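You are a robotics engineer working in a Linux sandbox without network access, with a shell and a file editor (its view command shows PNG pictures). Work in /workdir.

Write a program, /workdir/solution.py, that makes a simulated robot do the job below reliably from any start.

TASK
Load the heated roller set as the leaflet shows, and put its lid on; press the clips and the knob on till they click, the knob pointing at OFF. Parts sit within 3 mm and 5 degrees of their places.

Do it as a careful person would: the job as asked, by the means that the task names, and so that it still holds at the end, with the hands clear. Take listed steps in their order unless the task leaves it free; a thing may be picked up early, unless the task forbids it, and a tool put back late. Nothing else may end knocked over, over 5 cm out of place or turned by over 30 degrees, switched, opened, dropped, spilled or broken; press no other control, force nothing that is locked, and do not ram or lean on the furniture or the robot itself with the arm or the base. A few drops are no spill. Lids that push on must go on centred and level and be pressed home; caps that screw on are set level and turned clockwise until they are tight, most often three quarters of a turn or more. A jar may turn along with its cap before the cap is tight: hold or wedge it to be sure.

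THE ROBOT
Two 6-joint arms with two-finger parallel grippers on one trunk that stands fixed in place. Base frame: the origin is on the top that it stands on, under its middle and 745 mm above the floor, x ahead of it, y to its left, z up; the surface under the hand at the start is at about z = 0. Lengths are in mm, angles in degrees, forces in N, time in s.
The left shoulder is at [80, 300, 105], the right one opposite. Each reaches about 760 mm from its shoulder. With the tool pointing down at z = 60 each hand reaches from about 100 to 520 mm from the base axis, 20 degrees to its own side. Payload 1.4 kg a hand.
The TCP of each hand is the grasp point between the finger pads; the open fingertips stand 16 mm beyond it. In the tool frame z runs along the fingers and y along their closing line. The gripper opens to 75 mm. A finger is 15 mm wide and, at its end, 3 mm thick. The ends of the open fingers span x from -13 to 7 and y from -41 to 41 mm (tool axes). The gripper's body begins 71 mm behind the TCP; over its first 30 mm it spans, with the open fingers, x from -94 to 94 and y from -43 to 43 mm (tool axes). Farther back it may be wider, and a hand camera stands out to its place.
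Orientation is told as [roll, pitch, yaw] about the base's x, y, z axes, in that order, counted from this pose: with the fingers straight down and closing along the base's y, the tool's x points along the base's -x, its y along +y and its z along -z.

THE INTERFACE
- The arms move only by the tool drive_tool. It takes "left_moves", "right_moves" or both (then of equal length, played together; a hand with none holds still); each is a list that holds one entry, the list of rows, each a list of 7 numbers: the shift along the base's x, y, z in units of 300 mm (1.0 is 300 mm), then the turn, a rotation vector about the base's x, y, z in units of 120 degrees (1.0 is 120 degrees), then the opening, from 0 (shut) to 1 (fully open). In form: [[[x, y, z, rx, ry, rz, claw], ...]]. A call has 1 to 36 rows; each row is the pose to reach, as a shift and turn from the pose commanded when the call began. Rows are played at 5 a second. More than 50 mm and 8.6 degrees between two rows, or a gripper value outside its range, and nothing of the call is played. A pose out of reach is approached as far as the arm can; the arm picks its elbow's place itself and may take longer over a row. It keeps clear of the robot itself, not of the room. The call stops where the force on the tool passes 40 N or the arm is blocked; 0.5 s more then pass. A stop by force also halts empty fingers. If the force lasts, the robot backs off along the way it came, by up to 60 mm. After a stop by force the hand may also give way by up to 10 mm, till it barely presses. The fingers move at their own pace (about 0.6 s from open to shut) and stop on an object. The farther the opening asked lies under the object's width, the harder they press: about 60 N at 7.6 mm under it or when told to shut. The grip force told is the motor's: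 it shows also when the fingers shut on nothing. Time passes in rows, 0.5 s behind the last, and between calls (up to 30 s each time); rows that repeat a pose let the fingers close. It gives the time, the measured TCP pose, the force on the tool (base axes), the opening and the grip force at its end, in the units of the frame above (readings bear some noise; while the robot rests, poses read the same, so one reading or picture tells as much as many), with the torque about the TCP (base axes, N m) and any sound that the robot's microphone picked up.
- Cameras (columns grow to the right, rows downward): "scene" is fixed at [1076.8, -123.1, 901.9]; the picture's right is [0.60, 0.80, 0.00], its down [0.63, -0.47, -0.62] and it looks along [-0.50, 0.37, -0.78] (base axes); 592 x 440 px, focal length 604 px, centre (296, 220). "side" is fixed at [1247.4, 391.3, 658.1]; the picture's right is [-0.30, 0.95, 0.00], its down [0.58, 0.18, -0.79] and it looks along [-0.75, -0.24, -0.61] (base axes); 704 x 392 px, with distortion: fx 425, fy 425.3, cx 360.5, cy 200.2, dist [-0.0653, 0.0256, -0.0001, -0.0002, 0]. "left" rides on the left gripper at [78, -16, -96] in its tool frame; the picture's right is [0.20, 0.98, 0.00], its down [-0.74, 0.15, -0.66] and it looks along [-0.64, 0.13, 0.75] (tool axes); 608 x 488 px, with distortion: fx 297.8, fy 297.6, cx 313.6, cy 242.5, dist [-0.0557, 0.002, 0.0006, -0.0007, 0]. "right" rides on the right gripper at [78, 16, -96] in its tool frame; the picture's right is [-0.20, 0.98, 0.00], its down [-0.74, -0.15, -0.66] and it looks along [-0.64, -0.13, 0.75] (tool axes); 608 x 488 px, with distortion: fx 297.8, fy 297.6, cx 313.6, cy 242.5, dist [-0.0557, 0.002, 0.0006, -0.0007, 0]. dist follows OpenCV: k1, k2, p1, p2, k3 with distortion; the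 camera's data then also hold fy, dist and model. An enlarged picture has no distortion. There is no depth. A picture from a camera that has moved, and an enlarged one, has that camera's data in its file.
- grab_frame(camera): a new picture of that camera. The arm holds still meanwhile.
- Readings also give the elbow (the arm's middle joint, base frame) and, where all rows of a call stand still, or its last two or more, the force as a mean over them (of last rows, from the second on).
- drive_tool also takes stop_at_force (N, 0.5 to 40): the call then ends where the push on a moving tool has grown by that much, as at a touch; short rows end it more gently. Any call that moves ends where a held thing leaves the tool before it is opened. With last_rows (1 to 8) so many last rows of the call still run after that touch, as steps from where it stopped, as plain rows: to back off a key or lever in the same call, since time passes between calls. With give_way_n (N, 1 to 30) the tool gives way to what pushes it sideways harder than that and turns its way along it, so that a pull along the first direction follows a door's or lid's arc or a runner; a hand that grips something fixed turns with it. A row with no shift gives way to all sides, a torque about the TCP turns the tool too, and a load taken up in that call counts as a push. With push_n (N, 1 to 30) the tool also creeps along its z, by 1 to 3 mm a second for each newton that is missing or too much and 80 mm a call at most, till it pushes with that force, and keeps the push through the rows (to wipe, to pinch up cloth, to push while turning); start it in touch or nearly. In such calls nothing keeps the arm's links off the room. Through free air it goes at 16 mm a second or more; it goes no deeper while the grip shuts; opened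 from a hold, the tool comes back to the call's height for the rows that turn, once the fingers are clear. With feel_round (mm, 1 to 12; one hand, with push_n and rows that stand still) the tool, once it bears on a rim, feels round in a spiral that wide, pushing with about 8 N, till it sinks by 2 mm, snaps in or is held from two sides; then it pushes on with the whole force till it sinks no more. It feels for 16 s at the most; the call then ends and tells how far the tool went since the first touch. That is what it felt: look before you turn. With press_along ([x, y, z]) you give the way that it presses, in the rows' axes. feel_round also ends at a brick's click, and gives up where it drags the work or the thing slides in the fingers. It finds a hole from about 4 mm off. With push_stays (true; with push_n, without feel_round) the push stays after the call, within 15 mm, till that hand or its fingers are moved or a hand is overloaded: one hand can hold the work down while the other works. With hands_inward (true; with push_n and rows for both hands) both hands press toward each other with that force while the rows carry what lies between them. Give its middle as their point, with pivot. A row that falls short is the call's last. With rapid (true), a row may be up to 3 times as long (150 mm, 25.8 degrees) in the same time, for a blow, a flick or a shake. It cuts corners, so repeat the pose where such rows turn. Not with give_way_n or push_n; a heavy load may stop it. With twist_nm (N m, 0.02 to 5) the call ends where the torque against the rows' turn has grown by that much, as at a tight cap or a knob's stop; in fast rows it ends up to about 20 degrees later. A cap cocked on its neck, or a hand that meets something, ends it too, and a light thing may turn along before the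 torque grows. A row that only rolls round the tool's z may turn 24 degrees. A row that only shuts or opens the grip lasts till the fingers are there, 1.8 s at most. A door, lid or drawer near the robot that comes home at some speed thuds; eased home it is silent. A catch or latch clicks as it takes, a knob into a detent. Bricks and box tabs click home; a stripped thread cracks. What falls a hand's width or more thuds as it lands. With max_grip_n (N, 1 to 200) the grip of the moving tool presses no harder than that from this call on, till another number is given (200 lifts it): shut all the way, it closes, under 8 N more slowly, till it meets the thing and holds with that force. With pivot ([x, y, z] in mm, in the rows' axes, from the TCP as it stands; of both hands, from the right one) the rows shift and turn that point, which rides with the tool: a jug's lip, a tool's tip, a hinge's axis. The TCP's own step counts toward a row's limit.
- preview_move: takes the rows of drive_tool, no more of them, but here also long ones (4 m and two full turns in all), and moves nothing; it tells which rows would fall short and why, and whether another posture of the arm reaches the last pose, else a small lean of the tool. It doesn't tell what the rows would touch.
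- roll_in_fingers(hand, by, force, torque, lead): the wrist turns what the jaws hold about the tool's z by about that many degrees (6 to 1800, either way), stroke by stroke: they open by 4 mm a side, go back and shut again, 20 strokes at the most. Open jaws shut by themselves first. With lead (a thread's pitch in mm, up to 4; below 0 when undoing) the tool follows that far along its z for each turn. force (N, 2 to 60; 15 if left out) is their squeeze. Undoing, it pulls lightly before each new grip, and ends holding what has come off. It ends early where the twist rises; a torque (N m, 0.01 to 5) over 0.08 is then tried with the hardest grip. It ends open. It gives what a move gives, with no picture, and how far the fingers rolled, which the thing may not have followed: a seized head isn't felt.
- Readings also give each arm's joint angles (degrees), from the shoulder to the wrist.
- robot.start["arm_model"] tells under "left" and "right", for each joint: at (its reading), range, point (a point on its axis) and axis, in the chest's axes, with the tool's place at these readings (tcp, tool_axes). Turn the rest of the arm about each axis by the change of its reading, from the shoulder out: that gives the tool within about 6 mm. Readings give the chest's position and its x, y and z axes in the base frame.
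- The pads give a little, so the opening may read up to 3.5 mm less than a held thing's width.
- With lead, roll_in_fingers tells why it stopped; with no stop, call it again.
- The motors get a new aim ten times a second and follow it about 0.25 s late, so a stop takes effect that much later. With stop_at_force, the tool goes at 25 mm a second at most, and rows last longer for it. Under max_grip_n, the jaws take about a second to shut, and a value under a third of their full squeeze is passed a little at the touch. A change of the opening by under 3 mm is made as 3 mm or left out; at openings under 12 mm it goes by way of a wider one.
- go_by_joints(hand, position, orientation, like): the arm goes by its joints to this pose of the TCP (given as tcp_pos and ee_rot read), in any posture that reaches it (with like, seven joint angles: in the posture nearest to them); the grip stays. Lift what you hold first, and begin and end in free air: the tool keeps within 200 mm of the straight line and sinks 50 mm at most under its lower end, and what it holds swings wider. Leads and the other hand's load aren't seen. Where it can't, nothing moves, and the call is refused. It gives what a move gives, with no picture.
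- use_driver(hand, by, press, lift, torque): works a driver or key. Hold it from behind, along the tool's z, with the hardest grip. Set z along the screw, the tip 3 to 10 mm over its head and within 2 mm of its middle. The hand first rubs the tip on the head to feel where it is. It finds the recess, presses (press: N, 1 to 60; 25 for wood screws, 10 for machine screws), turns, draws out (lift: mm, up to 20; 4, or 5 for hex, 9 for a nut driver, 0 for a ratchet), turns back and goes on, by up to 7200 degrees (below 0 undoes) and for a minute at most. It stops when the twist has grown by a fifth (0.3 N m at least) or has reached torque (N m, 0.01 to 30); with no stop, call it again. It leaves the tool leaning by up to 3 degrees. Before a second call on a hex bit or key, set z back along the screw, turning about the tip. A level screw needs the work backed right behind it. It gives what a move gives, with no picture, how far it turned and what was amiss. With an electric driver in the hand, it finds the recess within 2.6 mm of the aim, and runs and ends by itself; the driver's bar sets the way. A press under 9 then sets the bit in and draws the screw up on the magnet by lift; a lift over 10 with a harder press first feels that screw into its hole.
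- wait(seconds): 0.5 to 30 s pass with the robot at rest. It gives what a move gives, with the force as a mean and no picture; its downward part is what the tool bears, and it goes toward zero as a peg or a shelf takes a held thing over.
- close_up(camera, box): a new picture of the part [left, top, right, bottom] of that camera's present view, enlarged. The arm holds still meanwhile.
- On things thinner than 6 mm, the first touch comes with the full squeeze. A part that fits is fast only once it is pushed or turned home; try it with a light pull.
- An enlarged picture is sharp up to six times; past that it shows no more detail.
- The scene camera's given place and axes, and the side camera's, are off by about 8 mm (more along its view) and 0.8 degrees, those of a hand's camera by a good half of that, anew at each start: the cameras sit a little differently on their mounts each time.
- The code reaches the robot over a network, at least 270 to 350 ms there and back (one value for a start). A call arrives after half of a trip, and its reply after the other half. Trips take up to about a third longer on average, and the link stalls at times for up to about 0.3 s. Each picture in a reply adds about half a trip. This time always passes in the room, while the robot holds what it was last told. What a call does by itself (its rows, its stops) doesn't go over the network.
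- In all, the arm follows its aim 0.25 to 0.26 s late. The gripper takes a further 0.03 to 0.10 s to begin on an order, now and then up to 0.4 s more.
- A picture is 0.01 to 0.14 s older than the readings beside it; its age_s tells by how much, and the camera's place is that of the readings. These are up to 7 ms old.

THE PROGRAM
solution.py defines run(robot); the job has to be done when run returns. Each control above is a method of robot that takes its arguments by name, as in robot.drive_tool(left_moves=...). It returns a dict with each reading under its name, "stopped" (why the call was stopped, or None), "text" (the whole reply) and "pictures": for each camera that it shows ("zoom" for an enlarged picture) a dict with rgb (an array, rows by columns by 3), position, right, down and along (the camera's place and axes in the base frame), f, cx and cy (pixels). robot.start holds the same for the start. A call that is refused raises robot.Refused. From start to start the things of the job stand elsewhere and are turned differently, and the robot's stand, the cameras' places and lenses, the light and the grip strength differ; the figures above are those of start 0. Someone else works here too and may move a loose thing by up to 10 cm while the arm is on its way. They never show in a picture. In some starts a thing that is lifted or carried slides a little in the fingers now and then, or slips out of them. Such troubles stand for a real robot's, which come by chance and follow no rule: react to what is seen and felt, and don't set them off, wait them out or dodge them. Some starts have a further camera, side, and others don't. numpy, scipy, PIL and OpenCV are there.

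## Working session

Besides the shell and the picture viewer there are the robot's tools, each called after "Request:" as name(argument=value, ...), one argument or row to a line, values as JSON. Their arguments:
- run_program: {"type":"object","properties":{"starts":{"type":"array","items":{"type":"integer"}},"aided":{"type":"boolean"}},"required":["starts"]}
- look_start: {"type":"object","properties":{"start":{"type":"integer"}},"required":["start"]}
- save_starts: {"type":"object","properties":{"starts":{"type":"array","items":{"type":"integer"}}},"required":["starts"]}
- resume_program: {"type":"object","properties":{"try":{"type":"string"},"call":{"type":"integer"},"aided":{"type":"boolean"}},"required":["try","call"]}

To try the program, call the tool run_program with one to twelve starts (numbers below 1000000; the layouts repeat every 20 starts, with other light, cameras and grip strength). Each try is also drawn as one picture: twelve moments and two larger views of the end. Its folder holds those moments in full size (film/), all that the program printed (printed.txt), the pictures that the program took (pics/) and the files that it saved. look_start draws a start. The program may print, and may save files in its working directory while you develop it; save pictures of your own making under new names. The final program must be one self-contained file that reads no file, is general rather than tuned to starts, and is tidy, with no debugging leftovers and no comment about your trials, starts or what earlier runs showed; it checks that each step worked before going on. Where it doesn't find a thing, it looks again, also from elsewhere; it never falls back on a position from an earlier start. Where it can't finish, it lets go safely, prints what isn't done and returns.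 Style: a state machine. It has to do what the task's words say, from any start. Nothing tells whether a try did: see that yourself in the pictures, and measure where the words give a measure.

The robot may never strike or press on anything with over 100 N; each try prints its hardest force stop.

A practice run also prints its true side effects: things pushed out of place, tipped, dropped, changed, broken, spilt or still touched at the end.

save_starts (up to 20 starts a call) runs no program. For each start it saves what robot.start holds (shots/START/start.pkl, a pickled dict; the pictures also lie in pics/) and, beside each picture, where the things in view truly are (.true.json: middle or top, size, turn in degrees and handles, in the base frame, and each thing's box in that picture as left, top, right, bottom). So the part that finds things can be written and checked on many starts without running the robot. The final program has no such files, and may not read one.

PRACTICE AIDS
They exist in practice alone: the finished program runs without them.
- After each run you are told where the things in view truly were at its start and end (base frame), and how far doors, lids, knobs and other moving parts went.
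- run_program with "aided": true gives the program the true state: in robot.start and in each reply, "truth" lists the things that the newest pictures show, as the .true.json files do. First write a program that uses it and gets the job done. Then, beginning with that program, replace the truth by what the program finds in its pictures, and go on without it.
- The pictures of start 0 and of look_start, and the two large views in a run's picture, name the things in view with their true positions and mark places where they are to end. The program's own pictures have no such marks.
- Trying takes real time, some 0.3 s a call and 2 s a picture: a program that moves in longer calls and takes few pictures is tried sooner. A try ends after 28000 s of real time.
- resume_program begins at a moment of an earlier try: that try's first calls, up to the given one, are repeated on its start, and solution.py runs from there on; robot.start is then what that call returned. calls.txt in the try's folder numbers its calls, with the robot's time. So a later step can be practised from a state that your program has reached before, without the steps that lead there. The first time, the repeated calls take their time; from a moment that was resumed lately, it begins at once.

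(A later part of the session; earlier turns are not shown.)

```bash
cd /workdir && ls && wc -l src/*.py && tail -20 /tmp/m_b.txt
```

```text
an1.py
an2.py
ba.py
ba2.py
c1.py
c2.py
c3.py
c4.py
c5.py
dr.py
dry.py
e1.py
e2.py
e3.py
e4.py
e5.py
e6.py
e7.py
ed.py
ends.py
exp
fin.py
final_033.py
fit2.py
fit3.py
fitarm.py
g1.py
geo.py
h1.py
h2.py
h3.py
h4.py
h5.py
h6.py
k1.py
k10.py
k11.py
k12.py
k13.py
k14.py
k15.py
k16.py
k17.py
k18.py
k19.py
k2.py
k20.py
k21.py
k22.py
k23.py
k24.py
k25.py
k26.py
k27.py
k28.py
k29.py
k3.py
k30.py
k31.py
k32.py
k33.py
k34.py
k35.py
k36.py
k37.py
k38.py
k39.py
k4.py
k40.py
k5.py
k6.py
k7.py
k8.py
k9.py
kin.py
knobang.py
l1.py
l2.py
l3.py
l4.py
l5.py
lidr.py
mk.sh
mk2.sh
mk3.sh
mocks.sh
mont.py
ms.py
pics
replay.py
rp.py
runs
rv.py
sh.sh
shots
sim.py
solution.py
src
src_025
src_026
src_029
src_030
src_032
src_pre_clean
st.py
start0
t1.py
t2.py
t3.py
t_clip.py
tr.py
tr2.sh
trk.pkl
trk.py
tx.py
tx2.py
tx3.py
tx4.py
v
vis0.py
xlib.py
   131 src/p1_kin.py
   133 src/p2_arm.py
   249 src/p3_vision.py
   443 src/p4_things.py
   203 src/p5_calibration.py
   297 src/p6_pilot.py
   815 src/p7_task.py
  2271 total
    fit lid [585.1 102.8 126.4] 1.00 1.05 moved [-0.3 -0.3 -0. ]
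    settled 1.5
  look #572 due seen at [584.8 102.9 193.8] lean 48 heading -9
    fit lid [585.  102.7 100.3] 1.00 1.05 moved [ 0. -0. -0.]
    settled 1.4
  look #574 due seen at [585.1 103.2 162.1] lean 48 heading -9
    fit lid [585.2 103.1  68.5] 1.00 1.05 moved [ 0.2 -0.   0. ]
    settled 0.9
[575 1094s] insert
    settled 2.0
inserted release [ 0.7  0.3 -1.2]
[577 1098s] release
   SIM released lid off [ 0.2  0.1 -1.1] tilt 0.2 yaw -179.9 t 1100
[580 1103s] check_lid
  look #582 due seen at [481.6 159.2 241.7] lean 31 heading -41
  look #584 due seen at [468.2 100.  243.7] lean 31 heading -10
lid next_job [0.2 0.1 0.1] [  -0.     0.  -179.9]
[584 1111s] withdraw
t 1117.4499999999991 troubles ['((3, -90),)', 'left 0']
sim time 1117 pics 185 calls 587 cpu 193
```

```bash
cd /workdir && cat exp/e31.py && cat mk.sh mk2.sh mk3.sh mocks.sh sh.sh; ps aux | grep python | head
```

```text
PLANS = {0: ((0, 0), (2, 180)), 1: ((1, 90),), 2: ((0, -90),), 3: ((1, 135), (3, 180)), 5: ((0, 90), (2, -45)), 6: ((0, 180),),
         7: ((1, -100),), 9: ((0, 45),), 10: ((3, -90),), 11: ((2, 90),)}
def all_truth(robot, word):
    for d in robot.log[::-1]:
        if 'truth' in d and any(word in t['name'] for t in d['truth']): return [(t['centre'], t['yaw'], t['tilt']) for t in d['truth'] if word in t['name']]
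def provoke(self):
    pilot = self.pilot
    clips = sorted(self.loose('clip'), key=lambda c: c.place[0])
    for k, way in self.plan:
        c = clips[k]; d = turn(2, way) @ X; self.arm.opening = 0
        start = Pose(c.place + 47 * Z - 21 * d, hand_axes(0, 8 if k < 2 else 28 if k == 2 else 40)); start.place = start.place + 16 * (-Z - start.axes[:, 2])
        try:
            self.things.remove(c)
            pilot.go(start + 30 * Z); pilot.settle(start + 20 * Z, within=1.5, tries=2); pilot.slide(start); pilot.settle(start, within=2, tries=2, height=1)
            pilot.slide(start + (36 if d[1] > -.5 else 32) * d, speed=14); pilot.rise(120)
        except Interrupted as e: print('provoke', e)
        self.things.append(c)
        if 'Sim' in globals(): sim.parts[12 + k].move_to(Pose(c.place + 30 * d, turn(2, way)) @ FallenClip.STANCES[int(abs(d[1]) > .8)])
    self.arm.opening = 40
    return self.choose
Loader.provoke = provoke
spy(Loader, 'examine', lambda s, r: ('examined', s.part.middle, s.part.axes[2], 'z heading %.0f' % bearing(s.part.axes[:, 2]), 'truth', all_truth(s.pilot.robot, 'clip')))
spy(Loader, 'search', lambda s, r: ('found', [(type(p).__name__, np.round(p.middle), p.doubtful) for p in s.loose('clip')]))
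spy(Loader, 'move_heater', lambda s, r, *a: ('heater', s.heater.place, bearing(s.heater.axes[:, 0]), all_truth(s.pilot.robot, 'heater')))
def run(robot):
    try:
        mark = lambda s: (s['left_tcp_pos'], s['right_tcp_pos'], s['left_joint angles'])
        plan = [p for n, p in PLANS.items() if mark(pickle.load(open('/workdir/shots/%d/start.pkl' % n, 'rb'))) == mark(robot.start)]
        robot = Logged(robot); traced(robot, Loader); loader = Loader(robot)
        state = loader.find_heater
        while state.__name__ != 'choose': state = loader.attempt(state)
        loader.plan = plan[0] if plan else (); TROUBLES.append(str(loader.plan))
        loader.run(loader.provoke if plan else state)
        TROUBLES.append('left %d' % len(loader.jobs))
    except Exception: print(traceback.format_exc()); builtins.print(traceback.format_exc()[-300:])
    finally: robot.save(); builtins.print('t', robot.time, 'troubles', TROUBLES)
#!/bin/sh
# mk.sh [experiment files]: builds solution.py from the parts
cd /workdir && cat src/p*.py "$@" > solution.py
#!/bin/sh
# mk2.sh name start ENV... : one mock run in the background
n=$1; s=$2; shift; shift
env "$@" OMP_NUM_THREADS=1 OPENBLAS_NUM_THREADS=1 DRY=/tmp/dry$n timeout 550 python3 sim.py $s exp/log.py > /tmp/m_$n.txt 2>&1
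#!/bin/sh
# mk3.sh name start exp ENV... : one mock run of an experiment
n=$1; s=$2; e=$3; shift; shift; shift
env "$@" OMP_NUM_THREADS=1 OPENBLAS_NUM_THREADS=1 DRY=/tmp/dry$n timeout 550 python3 sim.py $s exp/log.py $e > /tmp/m_$n.txt 2>&1
#!/bin/sh
# mocks.sh starts... : runs the mock, two at a time; output in /tmp/m_N.txt
for s in "$@"; do echo $s; done | xargs -P 2 -I{} sh -c 'OMP_NUM_THREADS=1 OPENBLAS_NUM_THREADS=1 DRY=/tmp/dry{} timeout 500 python3 sim.py {} exp/log.py $PATCH > /tmp/m_{}.txt 2>&1'
for s in "$@"; do echo "== $s set_downs $(grep -c '] set_down' /tmp/m_$s.txt) touches $(grep -c 'SIM touch' /tmp/m_$s.txt) "; grep -E '^(hook|pinch|swept)' /tmp/m_$s.txt | cut -c1-170; tail -2 /tmp/m_$s.txt | cut -c1-250; done
#!/bin/sh
# sh.sh name [n]: short view of a mock log
grep -vE '^    (fit|settled)|look #|lid error|seated|pushed|SOUND|\] (choose|carry|align|insert|release|press|verify|grasp|approach)$|inserted release|SIM touch clip' /tmp/m_$1.txt | cut -c1-220 | head -${2:-60}
agent     4139  0.0  0.0   4320  2604 ?        S    08:55   0:00 grep python
```

```bash
cd /workdir && cat src/p7_task.py | sed -n 1,420p
```

```text
class Job:
    """One part to be put on its seat, which is given in the heater's axes.

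    On its way there it may be used for some strokes that draw the lid nearer.
    """

    def __init__(self, make, seat, strokes=0):
        self.make, self.seat, self.strokes = make, Pose(seat), strokes
        self.name = make().name
        self.effort = self.misses = 0


class Loader:
    """The state machine. Each state is a method that returns the next one.

    find_heater -> calibrate -> search, and then for each part:
    choose -> approach -> grasp -> carry -> align -> insert -> release -> (press ->) verify.
    A part that cannot go on as it is held goes from carry to set_down and back to choose.
    The first roller goes from carry to hook and back, till the lid is in reach.
    The lid goes from choose by stretch to grasp, and ends in check_lid.
    From choose, pull_heater fetches a far heater nearer, and tell_ends and examine look how
    a roller or a clip has fallen. If the part cannot be taken, make_room picks something
    to set down elsewhere, or has push_heater move the heater off it.
    A state that is interrupted is followed by recover, or by find_heater if the heater is lost.
    """

    MAX_EFFORT, TROUBLE_EFFORT, ELBOW_ROOM = 160, 10, 105
    BENCH = range(120, 921, 40), range(-60, 341, 40), [MAT]
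    # Where the camera looks for parts: x, y, heading, lean, distance.
    SPOTS = [(480, 280, -70, 10, 230), (630, 280, -55, 30, 230), (800, 180, -20, 32, 440),
             (320, 240, -70, 0, 230), (240, 240, -90, 0, 230), (240, 110, -90, 0, 230),
             (330, 110, -70, 0, 230), (450, 40, -40, 20, 230)]

    def __init__(self, robot):
        self.pilot = Pilot(robot)
        self.arm, self.hand, self.heater = self.pilot.arm, self.pilot.hand, self.pilot.heater
        self.things = self.pilot.things
        self.jobs = ([Job(partial(Roller, size), post) for size in range(3)
                      for post in Heater.POSTS[size][::-1]]
                     + [Job(Clip, slot) for slot in Heater.SLOTS]
                     + [Job(Knob, Heater.SPINDLE), Job(Lid, Heater.LID_SEAT)])
        self.job.strokes = 6
        self.part = self.grasp_pose = None
        self.calibrated = False
        self.searches = self.spin = self.gap = 0
        self.pulls = 2

    @property
    def job(self):
        return self.jobs[0]

    @property
    def seat(self):
        return self.heater @ self.job.seat

    @property
    def offset(self):
        """Where the part is, from its seat."""
        return self.seat.local(self.part.place)

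    @property
    def overreach(self):
        """By how much the seat lies farther out than the arm can put a part with ease."""
        return norm((self.seat.place - self.pilot.kin.base)[:2]) - 664

    def loose(self, name=None):
        return [thing for thing in self.things if isinstance(thing, Part) and not thing.carrier
                and name in (None, thing.name)]

    def run(self, state):
        while self.jobs and self.job.effort < self.MAX_EFFORT:
            self.job.effort += 1
            state = self.attempt(state)
        if self.pilot.held:
            self.attempt(self.set_down)
        if self.pilot.held:
            self.attempt(self.put_down)
        self.attempt(self.withdraw)
        if self.jobs:
            print("Not done:", ", ".join(job.name for job in self.jobs))

    def attempt(self, state):
        try:
            return state()
        except (Interrupted, self.pilot.robot.Refused, ValueError, cv2.error) as trouble:
            print(f"{state.__name__}: {trouble}")
            for job in self.jobs[:1]:
                job.effort += self.TROUBLE_EFFORT
            lost = isinstance(trouble, HeaterLost) or not self.calibrated
            return self.find_heater if lost else self.recover

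    # Finding things

    def find_heater(self):
        pilot, calibration = self.pilot, self.pilot.calibration
        seated = [thing.hold.place for thing in self.things if thing.carrier is self.heater]
        filled = [[int(any(norm(post - place) < 1 for place in seated)) for post in row]
                  for row in Heater.POSTS]
        for heading, reach in ((-20, 400), (-20, 340), (5, 400), (-45, 400), (-20, 460)):
            place = pilot.kin.base + turn(2, heading) @ [reach, 0, 240 if seated else 190]
            pilot.go(Pose(place, hand_axes(heading, 22)))
            view, before = pilot.picture(), calibration.x.copy()
            score, calibration.x[calibration.HEATER] = find_heater(view, filled)
            pilot.place_view(view)
            if score > 0.15 and pilot.refit(view, 30):
                if self.heater not in self.things:
                    self.things.append(self.heater)
                return self.recover if self.calibrated else self.calibrate
            calibration.x = before
            pilot.place_view(view)
        raise HeaterLost("the heater is not to be seen")

    def calibrate(self):
        """Looks at the posts from all sides, which shows how hand and camera truly lie."""
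        for x, heading, lean, distance in (
                (20, -40, 20, 260), (0, -85, 15, 240), (60, -30, 45, 280), (90, -10, 55, 230),
                (0, 10, 25, 250), (-30, 40, 15, 230), (-70, -10, 5, 230)):
            view = self.pilot.look_at(self.heater.world([x, 0, 50]), heading, lean, distance)
            self.mind_heater(view)
        self.calibrated = True
        return self.search

    def mind_heater(self, view):
        """Looks at the heater from above if a view should have shown it and did not."""
        if view.heater_due and not view.heater_seen:
            self.check_heater()

    def check_heater(self):
        if not self.pilot.look_at(self.heater.world([10, 0, 50]), -22, 18, 260).heater_seen:
            raise HeaterLost("the heater is not where it was")

    def search(self):
        """Looks over the bench till it has seen all the parts that are still to go on.

        A lost lid stands tall, so the hand then keeps higher.
        """
        spots = self.SPOTS
        if self.part:
            spots = sorted(spots, key=lambda spot: norm(self.part.place[:2] - spot[:2]))
        swing, views = (0, 35, -30)[self.searches % 3], []
        nearest = 380 if self.job.make is Lid else 0
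        self.searches += 1
        for x, y, heading, lean, distance in spots:
            view = self.pilot.look_at(np.array([x, y, 30]), heading + swing, lean + abs(swing) / 3,
                                      max(distance, nearest))
            views.append(view)
            self.review(view)
            for job in {job.name: job for job in self.missing()}.values():
                self.discover(view, job.make, *self.BENCH)
            self.mind_heater(view)
            if not self.missing():
                break
        fallen = ([partial(FallenRoller, size) for size in range(3)]
                  + [partial(FallenClip, stance) for stance in FallenClip.STANCES])
        for view, make in product(views, fallen):
            if any(job.name == make().name for job in self.missing()):
                self.discover(view, make, *self.BENCH)
        if self.job.make is Lid and self.missing():
            x, y, z = self.seat.place
            view = self.pilot.look_at(self.seat.place + 60 * Z, swing - 20, 20, 330)
            self.discover(view, Lid, [x], [y], [z, z + Roller.HEIGHT])
        if not self.loose(self.job.name):
            raise Interrupted(f"no {self.job.name} was found")
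        return self.choose

    def missing(self):
        return [job for job in self.jobs
                if len(self.loose(job.name)) < sum(other.name == job.name for other in self.jobs)]

    def discover(self, view, make, *grid):
        """Adds the parts of one kind that a view shows standing near the places of a grid."""
        probe, found, tiles = make(), [], np.array(list(product(*grid)))
        reach = np.minimum(probe.RANGE, 4 * (view.place[2] - tiles[:, 2] - probe.bounds[1, 2]))
        near = norm(tiles - view.place) < reach
        for tile in tiles[near & view.shows(tiles + probe.bounds.mean(0))]:
            if probe.hunt(view, tile, 20, probe.CELL, probe.TURN_STEP) > 0.2:
                found.append((probe.refine(view), probe + 0))
        for _, pose in sorted(found, key=lambda item: -item[0]):
            part = make()
            part.move_to(pose)
            if all(thing.distances(part.world(part.skin)).min() > -3
                   for thing in self.things + [self.pilot.leaflet]):
                fitting, in_sight = part.fit([view], self.things, reach=0.75 * part.CELL)
                if fitting > 0.7 and in_sight > 0.6:
                    part.doubtful |= isinstance(part, Clip) and self.searches > 1
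                    self.things.append(part)

    def locate(self, view, part):
        """Fits a loose part; tells whether it is there, or None if it is hidden."""
        before, standing = part + 0, part.axes[2, 2] > 0.99
        if standing:
            height = MAT if part.place[2] < MAT + 6 else part.place[2]
            part.move_to(Pose([*part.place[:2], height], turn(2, bearing(part.axes[:, 0]))))
        level = part + 0
        fitting, in_sight = part.fit([view], self.things)
        if standing and fitting < 0.85 and in_sight > 0.6:
            first = part + 0
            part.move_to(level)
            part.refine(view)
            rival = part.fit([view], self.things)
            if rival[0] > max(fitting + 0.1, 0.68) and rival[1] > 0.6:
                return True
            part.move_to(first)
        if fitting > 0.55 and in_sight > 0.35:
            return True
        part.move_to(before)
        return False if in_sight > 0.7 and fitting < 0.35 else None

    def review(self, view):
        """Forgets the loose parts that are no longer where they were; tells whether all are."""
        gone = [part for part in self.loose() if norm(part.place - view.place) < part.RANGE - 90
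                and self.locate(view, part) is False]
        for part in gone:
            self.things.remove(part)
        return not gone

    def forget(self, why):
        """Drops the part from what is known, so that it is searched for."""
        if self.part in self.things:
            self.things.remove(self.part)
        raise Interrupted(f"the {self.part.name} {why}")

    def confirm(self, view):
        """Makes sure that a view shows the part and its neighbours where they were."""
        if not self.review(view):
            raise Interrupted("things are not where they were")
        if not self.locate(view, self.part):
            self.forget("is not where it was")

    def tell_ends(self):
        """Finds out which way a fallen roller lies: its top has a white dot, its foot a bore."""
        pilot, fallen = self.pilot, self.part
        outward = bearing(fallen.middle - pilot.kin.base)
        along = outward + wrap(bearing(fallen.axes[:, 2]) - outward, 180)
        marks = np.vstack([circle(0 * Z, radius, 8, ANY)[:, :3]
                           for radius in (1.5, fallen.radius - 2.5)])
        for heading, lean in product(along + np.array([0, 30, -30]), (15, 40)):
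            self.confirm(pilot.look_at(fallen.middle, heading, lean, 190))
            view = pilot.picture(fallen.middle, 60)
            ends = [fallen, fallen @ Pose(fallen.HEIGHT * Z, turn(1, 180))]
            near, far = sorted(ends, key=lambda end: end.local(view.place)[2])
            eye, spots = near.local(view.place), near.world(marks)
            if -eye[2] > 0.3 * norm(eye) and fallen.in_sight(spots, view, self.things).all():
                whiteness = view.sample(view.rgb, view.pixels(spots)).min(-1)
                centre, face = np.median(whiteness.reshape(2, -1), 1)
                self.take_for(fallen.twin(), far if centre > 1.2 * face else near)
                return self.choose
        return self.make_room

    def examine(self):
        """Looks at a clip from two sides to tell whether it stands, or else how it lies."""
        pilot, spot, views, rivals = self.pilot, np.r_[self.part.middle[:2], MAT], [], []
        others = [thing for thing in self.things if thing is not self.part]
        for side in (-50, 50):
            pilot.look_at(spot + 12 * Z, bearing(spot - pilot.kin.base) + side, 10, 190)
            views.append(pilot.picture(spot + 12 * Z, 50))
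        for stance, view in product((Pose(), *FallenClip.STANCES), views):
            clip = FallenClip(stance)
            clip.hunt(view, spot, 20, clip.CELL, clip.TURN_STEP)
            clip.refine(view)
            for _ in range(2):
                fitting, in_sight = np.minimum([clip.fit([each], others) for each in views], 1).T
                rivals.append((fitting @ in_sight / (in_sight.sum() + 0.3), clip + 0))
                clip.swing(180)
        score, pose = max(rivals, key=lambda rival: rival[0])
        if score < 0.55:
            self.forget("is not to be made out")
        self.take_for(Clip(), pose)
        return self.choose

    def take_for(self, part, pose):
        """Puts another description of the part in the place of the present one."""
        part.move_to(pose)
        self.things[self.things.index(self.part)] = self.part = part

    # Fetching a part

    def putting_scores(self, part):
        """How well each of a part's grasps does at the seat, in the best of its like turns."""
        grasps, spins, _ = part.grasps()
        if self.job.strokes:
            return 30 * (abs(grasps.axes[..., 2, 2] + np.cos(np.radians(30))) < 0.02)
        before = part + 0
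        part.move_to(self.seat + -200 * Z)
        scores = self.pilot.rate((self.seat + part.DEPTHS[1] * Z) @ grasps,
                                 part.HOVER + 5 - part.DEPTHS[1], part.width + part.RELEASE)
        part.move_to(before)
        alike = (spins[0][:, None] - spins[0]) % part.SYMMETRY == 0
        return np.where(alike, scores[:, None], -100).max(-1)

    def best_grasp(self, part, putting, gap=16):
        """The score and pose of the best grasp among those with a putting score."""
        grasps, _, drawbacks = part.grasps()
        usable = putting > 0
        grasps = grasps[usable]
        rise = 110 if isinstance(part, Lid) and part.place[2] < Heater.DECK - 10 else 38
        taking = self.pilot.rate(part @ grasps, rise, part.width + gap)
        if not (taking > 0).any():
            return 0, None
        eyes = (part @ grasps + 15 * Z).world(self.pilot.calibration.mount_place)
        hidden = np.any([shaded(other.local(eyes * 0 + part.middle), other.local(eyes),
                                other.solids, 6) for other in self.things if other is not part], 0)
        scores = (taking > 0) * (80 + taking + (putting - drawbacks)[usable] - 10 * hidden)
        return scores.max(), grasps[scores.argmax()]

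    def pick(self, parts):
        """Picks the part and the grasp that leave most room where it lies and where it goes.

        Tells whether there is any grasp.
        """
        direct = self.putting_scores(parts[0])
        for self.gap, putting in product((16, 8), (direct, np.ones_like(direct))):
            choices = [(*self.best_grasp(part, putting, self.gap), part) for part in parts]
            score, self.grasp_pose, self.part = max(choices, key=lambda choice: choice[0])
            if score:
                break
        return score > 0

    def choose(self):
        """A part that sits badly on the heater comes first, and one that has fallen over last."""
        parts = self.loose(self.job.name)
        if not parts:
            return self.search
        if self.overreach > 0 and self.pulls:
            return self.pull_heater
        parts = ([part for part in parts if part.place[2] > Heater.DECK - 10]
                 or [part for part in parts if not (part.lies or part.doubtful)] or parts)
        for self.part in parts:
            if isinstance(self.part, FallenRoller):
                return self.tell_ends
            if self.part.doubtful:
                return self.examine
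        if self.pick(parts):
            return self.approach
        return self.stretch if isinstance(self.part, Lid) else self.make_room

    def make_room(self):
        """Takes a fallen part any way it can, or else moves the heater or a neighbour off."""
        if self.part.lies and isinstance(self.part, (Roller, Clip)):
            for by_ends in (False, True):
                self.take_for(self.part.as_fallen(by_ends), self.part)
                if self.pick([self.part]):
                    return self.approach
        x, y, z = self.heater.local(self.part.middle)
        if self.pulls and abs(x) < 175 and 95 < y < 135 and z < Heater.DECK:
            return self.push_heater
        stuck = self.part
        for other in sorted(self.loose(), key=lambda other: norm(other.middle - stuck.middle))[1:]:
            near = norm(other.middle - stuck.middle) < self.ELBOW_ROOM
            if near and not isinstance(other, Lid) and self.pick([other]):
                return self.approach
        self.part = stuck
        self.forget("is out of reach")

    def approach(self):
        pilot, part, planned = self.pilot, self.part, self.part + 0
        self.arm.opening = part.width + self.gap
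        pilot.go(part @ self.grasp_pose + 38 * Z)
        self.confirm(pilot.look())
        change = planned.inverse() @ part
        if norm(change.place) > 6 or norm(spin_of(change.axes)) > 8:
            return self.choose
        if self.gap < 16:
            pilot.settle(part @ self.grasp_pose + 28 * Z, within=1, tries=3)
        pilot.slide(part @ self.grasp_pose)
        if self.hand.place[2] > (part @ self.grasp_pose).place[2] + 14:
            raise Interrupted(f"a finger landed beside the {part.name}")
        if not self.review(pilot.look()):
            raise Interrupted("things are not where they were")
        pilot.settle(part @ self.grasp_pose, within=1.3, tries=3)
        return self.grasp

    # The heater, and the far lid

    def pull_heater(self):
        """Draws the heater a little toward the robot."""
        return self.move_heater(Heater.POSTS[PINK, 0], [0], -min(self.overreach + 16, 35) * X)

    def push_heater(self):
        """Pushes the heater a little aside, so that a finger fits between it and the part.

        The push aims at its middle, so that it does not turn.
        """
        post = Heater.POSTS[TEAL, 1]
        return self.move_heater(post, range(-100, -49, 5), post * [-0.42, -0.42, 0])

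    def move_heater(self, post, headings, shift):
        """Shifts the heater by a post or the roller on it, with the hand well along the force."""
        pilot = self.pilot
        self.pulls -= 1
        self.arm.opening = 36
        axes = hand_axes(*np.transpose(list(product(headings, range(40, 65, 4)))))
        grips = Pose(np.tile(post + 34 * Z, (len(axes), 1)), axes)
        scores = pilot.rate(self.heater @ grips, 48, self.arm.opening)
        if scores.max() < 0:
            return self.choose
        along = abs(axes[..., 2] @ shift) / norm(shift)
        grip = grips[((scores > 0) * (scores + 60 * along)).argmax()]
        pilot.go(self.heater @ grip + 48 * Z)
        self.mind_heater(pilot.look())
        pilot.slide(self.heater @ grip)
        pilot.settle(self.heater @ grip, within=1.5, tries=2)
        pilot.grip(0)
        start = self.hand.place
        try:
            pilot.drag(self.heater.axes @ shift)
        finally:
            pilot.calibration.shift_heater(self.hand.place - start)
            pilot.grip(36)
        pilot.rise(135)
        self.check_heater()
        return self.choose

    def sight_lid(self):
        """Looks behind the heater for the lid."""
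        for heading in (-15, 5, -35):
            known = self.loose(Lid.name)
            spot = known[0].middle if known else self.heater.world([275, 60, 50])
```

```bash
cd /workdir && cat src/p7_task.py | sed -n 420,815p
```

```text
            spot = known[0].middle if known else self.heater.world([275, 60, 50])
            view = self.pilot.look_at(spot, heading, 36, 380)
            if self.pilot.held:
                self.check_hold(view)
            self.review(view)
            if not self.loose(Lid.name):
                self.discover(view, Lid, *(k + np.arange(-120, 121, 40) for k in spot[:2]), [MAT])
            for lid in self.loose(Lid.name):
                if self.locate(view, lid):
                    return lid
        raise Interrupted("the lid is not to be seen")

    def plan_pinch(self, lid):
        """The best pose for taking the lid's handle by the fingertips, and what it lacks.

        The camera then hangs low before the lid, and needs room beside the heater.
        """
        pilot = self.pilot
        lean, swing, depth = np.transpose(list(product(range(60, 87, 2), range(-25, 11, 5),
                                                       (11, 8, 5, 2))))
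        axes = hand_axes(bearing(lid.place - pilot.kin.base) + swing, lean)
        poses = Pose(lid.world(Lid.NECK * Z) + (depth - Hand.TIP)[:, None] * axes[..., 2], axes)
        q, short = pilot.calibration.solve(poses)
        gone = [part for part in self.loose() if part is not lid]
        room = pilot.room(q, lid.width + 16, loaded=False, without=gone)
        lack = (np.maximum(11 - depth, 0) + 0.7 * np.maximum(40 - q[:, 2], 0)
                + np.maximum(12 - room, 0) + 100 * ((short > 0.1) | (room < 2)))
        best = (lack + 0.03 * abs(swing) + 0.03 * lean).argmin()
        return poses[best], lack[best]

    def plan_hook(self, lid):
        """The tool pose that lays the held roller beside the lid's handle, and the stroke.

        The stroke goes sideways and as far inward as the slanted roller can draw the handle.
        """
        pilot, roller = self.pilot, self.part
        inward, aside, _ = self.heater.world(Lid.PARKING) - lid.place
        aside = aside if aside > max(15, -1.5 * inward) else -45
        stroke = np.array([np.clip(inward, -0.5 * abs(aside), 0), aside, 0])
        skew, slope, roll, overlap, lift = np.transpose(list(product(
            (0, 6, 12, 18), (8, 16, 24), range(0, 360, 10), (18, 12, 6), (2, 6))))
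        along = turn(2, bearing(stroke) - np.sign(aside) * (skew + 90))
        feet = lid.place + (along @ np.c_[overlap, np.full(len(lift), -np.sign(aside) * 38),
                                          Lid.TOP + roller.radius + lift][..., None])[..., 0]
        poses = Pose(feet, along @ turn(1, slope - 90) @ turn(2, roll)) @ roller.hold.inverse()
        stroke += 10 * stroke / norm(stroke)
        (q, short), (end, end_short) = (pilot.calibration.solve(poses + k * stroke) for k in (0, 1))
        fine = np.flatnonzero(np.maximum(short, end_short) < 0.1)
        if not len(fine):
            return None, None
        room = np.minimum(pilot.room(q[fine], loaded=False), pilot.room(end[fine], without=[lid]))
        scores = (np.interp(room, (0, 6, 14), (-40, -5, 0)) + 0.6 * np.minimum(q[fine, 2], 44)
                  + (0.8 * overlap - 0.3 * skew - 0.1 * slope - 0.4 * lift)[fine])
        best = fine[scores.argmax()]
        return (poses[best], stroke) if room[scores.argmax()] > 1 else (None, None)

    def hook(self):
        """Draws the lid into easy reach by its handle, with the held roller as a hook."""
        pilot = self.pilot
        self.job.strokes -= 1
        lid = self.sight_lid()
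        lack = self.plan_pinch(lid)[1]
        pose, stroke = self.plan_hook(lid) if lack > 8 - self.job.strokes else (None, None)
        if pose is None:
            self.job.strokes = 0
            return self.carry
        pilot.go(pose + 14 * Z)
        pilot.settle(pose, self.part.hold.place, within=2.5, tries=3, height=0.7)
        way = stroke / norm(stroke)
        pilot.slide(pose + stroke, speed=6, push=1.6 * way - 0.9 * Z)
        lid.place = lid.place + stroke - 10 * way
        pilot.slide(self.hand + (5 * Z - 14 * way))
        pilot.rise(135)
        return self.carry

    def stretch(self):
        """Reaches for a far lid. If it is too far, the last roller comes off to hook it anew."""
        pilot = self.pilot
        lid = self.part = self.sight_lid()
        pose, lack = self.plan_pinch(lid)
        if lack > 50:
            roller = [thing for thing in self.things if isinstance(thing, Roller)][-1]
            self.jobs.insert(0, Job(roller.twin, roller.hold.place, 4))
            roller.attach(None)
            self.jobs[1].effort += 3 * self.TROUBLE_EFFORT
            return self.choose
        self.arm.opening = lid.width + 16
        pilot.travel(pilot.calibration.solve(pose)[0] - 18 * SHOULDER + 38 * WRIST)
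        self.confirm(pilot.look())
        pose, lack = self.plan_pinch(lid)
        if lack > 50:
            return self.stretch
        pilot.go(pose + 14 * Z)
        if pilot.settle(pose, Hand.TIP * Z, within=3, tries=6, height=0.8) > 6:
            raise Interrupted("the hand does not come to its place")
        return self.grasp

    # Carrying a part

    def grasp(self):
        pilot, part = self.pilot, self.part
        pilot.grip(0)
        if not part.width - part.GIVE < self.arm.width < part.width + 4:
            raise Interrupted(f"the fingers did not close on the {part.name}")
        part.squeeze(self.hand)
        self.arm.payload = part.weight
        pilot.slide(self.hand + 25 * Z)
        return self.carry

    def check_hold(self, view):
        """Measures how the part lies between the fingers, taking it as unmoved if that fits.

        The less of it is seen, the better any other pose has to fit.
        """
        part = self.part
        if self.arm.width < part.width - part.GIVE:
            raise Interrupted(f"the {part.name} slipped out")
        if part.bounds[1, 2] < 40:
            view = self.pilot.picture(part.middle, 28)
        before, best, found = part + 0, 0, None
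        near, far = [1.5, 0.7, 1.5, 0.6, 1.2, part.TWIST], [6, 1.5, 6, 1, 10, 3 * part.TWIST]
        for spread, reach, slid in ((near, 3, 0), (far, 10, 0), (far, 10, 9), (far, 10, 18)):
            part.move_to(before + -slid * Z)
            fitting, seen = part.fit([view], self.things, np.array(spread), self.hand.axes, reach)
            score = fitting if spread is near else fitting - 0.12 / np.clip(seen, 0.25, 0.8)
            if fitting > 0.55 and score > best:
                best, found = score, part + 0
            if best > 0.76:
                break
        part.move_to(found or before)
        part.attach(self.hand)
        if part.held_badly or not (found or isinstance(part, Lid)):
            raise Interrupted(f"the {part.name} is not between the fingers as it should be")

    def rests(self):
        """Where the part may be set down on the mat, away from any that has fallen over.

        A roller that is held flat rests on its side. The lid needs room to be lifted again,
        and may also rest across the rollers.
        """
        part = self.part
        spots = np.array(list(product(range(215, 381, 20), range(50, 300, 33), range(0, 360, 20))))
        rests = Pose(spots * [1, 1, 0] + MAT * Z, turn(2, spots[:, 2]))
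        for other in self.loose():
            if other.lies:
                rests = rests[norm(rests.place - other.middle) > self.ELBOW_ROOM + 10]
        flat = isinstance(part, Roller) and abs(part.hold.axes[2, 2]) < 0.45
        if flat or isinstance(part, FallenRoller):
            return rests @ part.on_its_side @ Pose(axes=turn(2, -bearing(part.hold.axes[2])))
        if not isinstance(part, Lid):
            return rests @ part.stance
        skins = rests.world(part.skin[:, None])
        rests = rests[(self.pilot.leaflet.distances(skins).min(0) > 38)
                      & (skins[..., 1].max(0) < max(self.BENCH[1]))]
        top = self.heater @ Pose([Heater.LID_SEAT + [0, -6, Roller.HEIGHT]] * 2, turn(2, [90, -90]))
        return Pose(np.r_[rests.place, top.place], np.r_[rests.axes, top.axes])

    def retaking(self, twin, rest, putting):
        """The score of the best grasp that a twin of the held part would allow on a rest."""
        twin.move_to(rest)
        self.things.append(twin)
        score = self.best_grasp(twin, putting)[0]
        self.things.remove(twin)
        return score

    def set_down(self):
        """Puts the part down to take it anew, if it can in a way that brings it to its seat."""
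        pilot, part, rests = self.pilot, self.part, self.rests()
        poses = rests @ part.hold.inverse() + 20 * Z
        q = pilot.calibration.solve(poses)[0]
        easy = (q[:, 0] < 58) & (q[:, 2] < 146) & (abs(q[:, 4] - 90) < 58)
        scores = np.zeros(len(q))
        scores[easy] = pilot.rate(poses[easy] + -6 * Z, 30, part.width + 16, loaded=True)
        twin = part.twin()
        direct, order = self.putting_scores(twin), np.argsort(-scores)[:(scores > 0).sum()]
        for putting in (direct, np.ones_like(direct)):
            retakes = ((self.retaking(twin, rests[i], putting), i) for i in order)
            choices = list(islice(((score + scores[i], i) for score, i in retakes if score), 15))
            for _, i in sorted(choices, reverse=True):
                if pilot.route(q[i]):
                    return self.lower(rests[i])
        raise Interrupted(f"there is no room to set the {part.name} down")

    def lower(self, rest):
        pilot, part = self.pilot, self.part
        pose = rest @ part.hold.inverse()
        pilot.go(pose + 20 * Z)
        pilot.settle(pose + 10 * Z, part.hold.place, 2, 2, part.LEVER)
        pilot.slide(pose + -1 * Z, speed=6)
        self.let_go(16)
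        part.move_to(Pose([*part.place[:2], rest.place[2]], rest.axes))
        pilot.rise(part.clear_level)
        self.review(pilot.look_at(part.middle, bearing(part.place - pilot.kin.base), 0, 280))
        return self.choose

    def let_go(self, gap):
        if self.arm.payload:
            self.arm.payload = 0.0
            self.pilot.drive([self.arm.q])
        self.part.attach(None)
        self.pilot.grip(self.arm.width + gap + 1.5)

    # Putting it on

    def tool_for(self, height, spin_by=None):
        """The tool pose that holds the part upright at a height over its seat.

        After each miss it lies a little farther aside, on a spiral.
        """
        axes = turn(2, self.spin if spin_by is None else spin_by)
        aside = 1.1 * np.sqrt(self.job.misses % 9) * turn(2, 137.5 * self.job.misses) @ X
        return self.seat @ Pose(aside + height * Z, axes) @ self.part.hold.inverse()

    def settle_at(self, height, within, tries):
        part = self.part
        return self.pilot.settle(self.tool_for(height), part.hold.place, within, tries, part.LEVER)

    def carry(self):
        pilot, part = self.pilot, self.part
        if part.held_badly or part.name != self.job.name:
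            return self.set_down
        if self.job.strokes:
            return self.hook
        spins = np.arange(0, 360, part.SYMMETRY)
        scores = pilot.rate(self.tool_for(part.DEPTHS[1], spins), part.HOVER - part.DEPTHS[1],
                            part.width + part.RELEASE)
        if scores.max() < 0:
            return self.set_down
        self.spin = spins[scores.argmax()]
        if isinstance(part, Lid):
            over = pilot.calibration.solve(self.tool_for(part.HOVER))[0]
            return self.align if pilot.route(over) else self.set_down
        over = self.tool_for(part.HOVER + 16)
        back = over.axes[:, 2] * [1, 1, 0]
        pilot.go(over + -100 * back * norm(back))
        view = pilot.look()
        self.check_hold(view)
        self.mind_heater(view)
        return self.align

    def align(self):
        pilot, part = self.pilot, self.part
        pilot.go(self.tool_for(part.HOVER))
        self.check_hold(pilot.look())
        for height in part.STOPS:
            self.settle_at(self.offset[2] - 4, 2, 2)
            pilot.slide(self.tool_for(height))
            if self.offset[2] > height + 9:
                return self.release
            self.check_hold(pilot.look())
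        if self.settle_at(part.ENTRY + 3.5, 0.45 + 0.45 * part.LEVER, 7) > 2 + 2 * part.LEVER:
            raise Interrupted("the hand does not come to its place")
        return self.insert

    def insert(self):
        pilot, part = self.pilot, self.part
        self.arm.clicked = False
        heights = np.arange(part.DEPTHS[0], part.DEPTHS[1] + 1, 2.0)
        roomy = pilot.rate(self.tool_for(0) + heights[:, None] * Z, 0, part.width + part.RELEASE)
        self.settle_at(part.ENTRY - 5, 0, 1)
        pilot.slide(self.tool_for(min(heights[roomy > 0], default=heights[-1])), speed=8)
        pilot.calibration.doubt_heater(0.3)
        if isinstance(part, Lid):
            return self.release
        if self.offset[2] > part.ENGAGED or norm(self.offset[:2]) > 9:
            self.job.misses += 1
            pilot.slide(self.hand + (part.HOVER - self.offset[2]) * Z)
            if self.job.misses % 3 == 0:
                self.check_heater()
                return self.carry
            return self.align
        if isinstance(part, Knob):
            self.push_home(self.hand + (1 - self.offset[2]) * Z)
        return self.release

    def push_home(self, pose):
        """Presses toward a pose, harder and harder and rocking at last, till it clicks."""
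        for force, rock in ((12, 0), (22, 0), (31, 0), (38, 0), (38, 2), (38, -2), (43, 0)):
            q = self.pilot.calibration.solve(pose @ Pose(axes=turn(1, rock)))[0]
            if self.arm.clicked or self.arm.follow([q], -force * Z):
                break
        self.pilot.drive([self.arm.q])

    def release(self):
        part, level = self.part, self.part.clear_level
        self.let_go(part.RELEASE)
        if isinstance(part, Lid):
            self.pilot.rise(level)
            return self.check_lid
        part.move_to(self.seat)
        part.attach(self.heater)
        self.pilot.rise(max(level, part.clear_level))
        return self.press if part.CLICKS and not self.arm.clicked else self.verify

    def press(self):
        """Takes the part anew, with the hand as upright as reach allows, and presses it home."""
        pilot, part = self.pilot, self.part
        grips = Pose([part.PRESS] * 4, hand_axes(0, np.array([13, 16, 19, 22])))
        elbows = pilot.calibration.solve(self.seat @ grips + 22 * Z)[0][:, 2]
        grip = grips[np.minimum(elbows, 34).argmax()]
        self.arm.opening = part.width + 6
        pilot.go(self.seat @ grip + 22 * Z)
        pilot.look()
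        if not self.is_seated(pilot.picture(part.middle, 35), 6):
            return self.verify
        pose = self.seat @ grip
        pilot.settle(pose + 15 * Z, within=0.9, tries=3)
        pilot.slide(pose, speed=6)
        if self.hand.place[2] > pose.place[2] + 7:
            raise Interrupted(f"a finger landed on the {part.name}")
        pilot.grip(0)
        if abs(self.arm.width - part.width) > 5:
            raise Interrupted(f"the fingers did not close on the {part.name}")
        self.push_home(pose)
        if not self.arm.clicked:
            raise Interrupted(f"the {part.name} did not click")
        return self.release

    def is_seated(self, view, within=4):
        """Whether a view shows the part on its seat, give or take some mm."""
        part = self.part
        part.move_to(self.seat)
        fitting, in_sight = part.fit([view], self.things, np.array([1.5, 1.5, 4, 1.5, 1.5, 3]))
        swing = norm(spin_of(self.seat.axes.T @ part.axes))
        return fitting > 0.55 and in_sight > 0.3 and abs(self.offset).max() < within and swing < 8

    def verify(self):
        """Looks whether the part sits on its seat; one that sits askew is taken anew."""
        pilot, part, views = self.pilot, self.part, []
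        for heading in (None, -50, 10, -20):
            pilot.sync()
            view = pilot.look() if heading is None else pilot.look_at(part.middle, heading, 20, 180)
            views.append(pilot.picture(part.middle, 28) if isinstance(part, Knob) else view)
            if self.is_seated(views[-1], 4 if self.arm.clicked or not part.CLICKS else 6):
                return self.press if part.CLICKS and not self.arm.clicked else self.next_job
        part.attach(None)
        for rise in np.arange(0, part.ENTRY + 10, 10):
            part.move_to(self.seat + rise * Z)
            fitting, in_sight = part.fit(views[1:], self.things, np.array([5, 5, 6, 10, 10, 10]),
                                         reach=10)
            if fitting > 0.7 and in_sight > 0.8:
                return self.choose
        self.forget("is not on its seat")

    def check_lid(self):
        """Measures from two sides how the lid sits; unless it sits well it is taken anew."""
        pilot, lid = self.pilot, self.part
        views = [pilot.look_at(self.seat.place + 50 * Z, heading, 15, 300) for heading in (-70, 20)]
        for view in views:
            self.locate(view, lid)
        fitting, _ = lid.fit(views, self.things, np.array([4, 4, 4, 2, 2, 3]))
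        if fitting < 0.55:
            self.forget("is not where it was let go")
        if self.offset[2] > 2.2 or lid.axes[2, 2] < np.cos(np.radians(1.5)):
            return self.choose
        lid.move_to(Pose([*lid.place[:2], Heater.DECK], turn(2, bearing(lid.axes[:, 0]))))
        lid.fit(views, self.things, np.array([3, 3, 0.5, 0.15, 0.15, 2]))
        if norm(self.offset[:2]) > (2 if self.job.effort < self.MAX_EFFORT / 2 else 2.8):
            return self.choose
        return self.next_job

    def next_job(self):
        self.jobs.pop(0)
        self.part = None
        return self.choose

    # Troubles and the end

    def recover(self):
        pilot, part = self.pilot, self.part
        if pilot.held and self.arm.width > part.width - part.GIVE:
            pilot.rise(130)
            return self.carry
        if pilot.held and isinstance(part, Roller) and norm(self.offset[:2]) < 5:
            part.move_to(self.seat)
            part.attach(self.heater)
        elif pilot.held:
            self.things.remove(part)
        self.arm.payload = 0.0
        pilot.grip(max(self.arm.opening, self.arm.width + 6))
        pilot.rise(135)
        return self.verify if part in self.things and part.carrier else self.search

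    def put_down(self):
        self.pilot.sink()
        self.let_go(16)

    def withdraw(self):
        self.pilot.grip(max(self.arm.opening, self.arm.width + 6))
        self.pilot.rise(170)
        self.pilot.go(Pose(self.pilot.kin.base + [300, 0, 220], hand_axes(-10, 15)))


def run(robot):
    loader = Loader(robot)
    loader.run(loader.find_heater)
```

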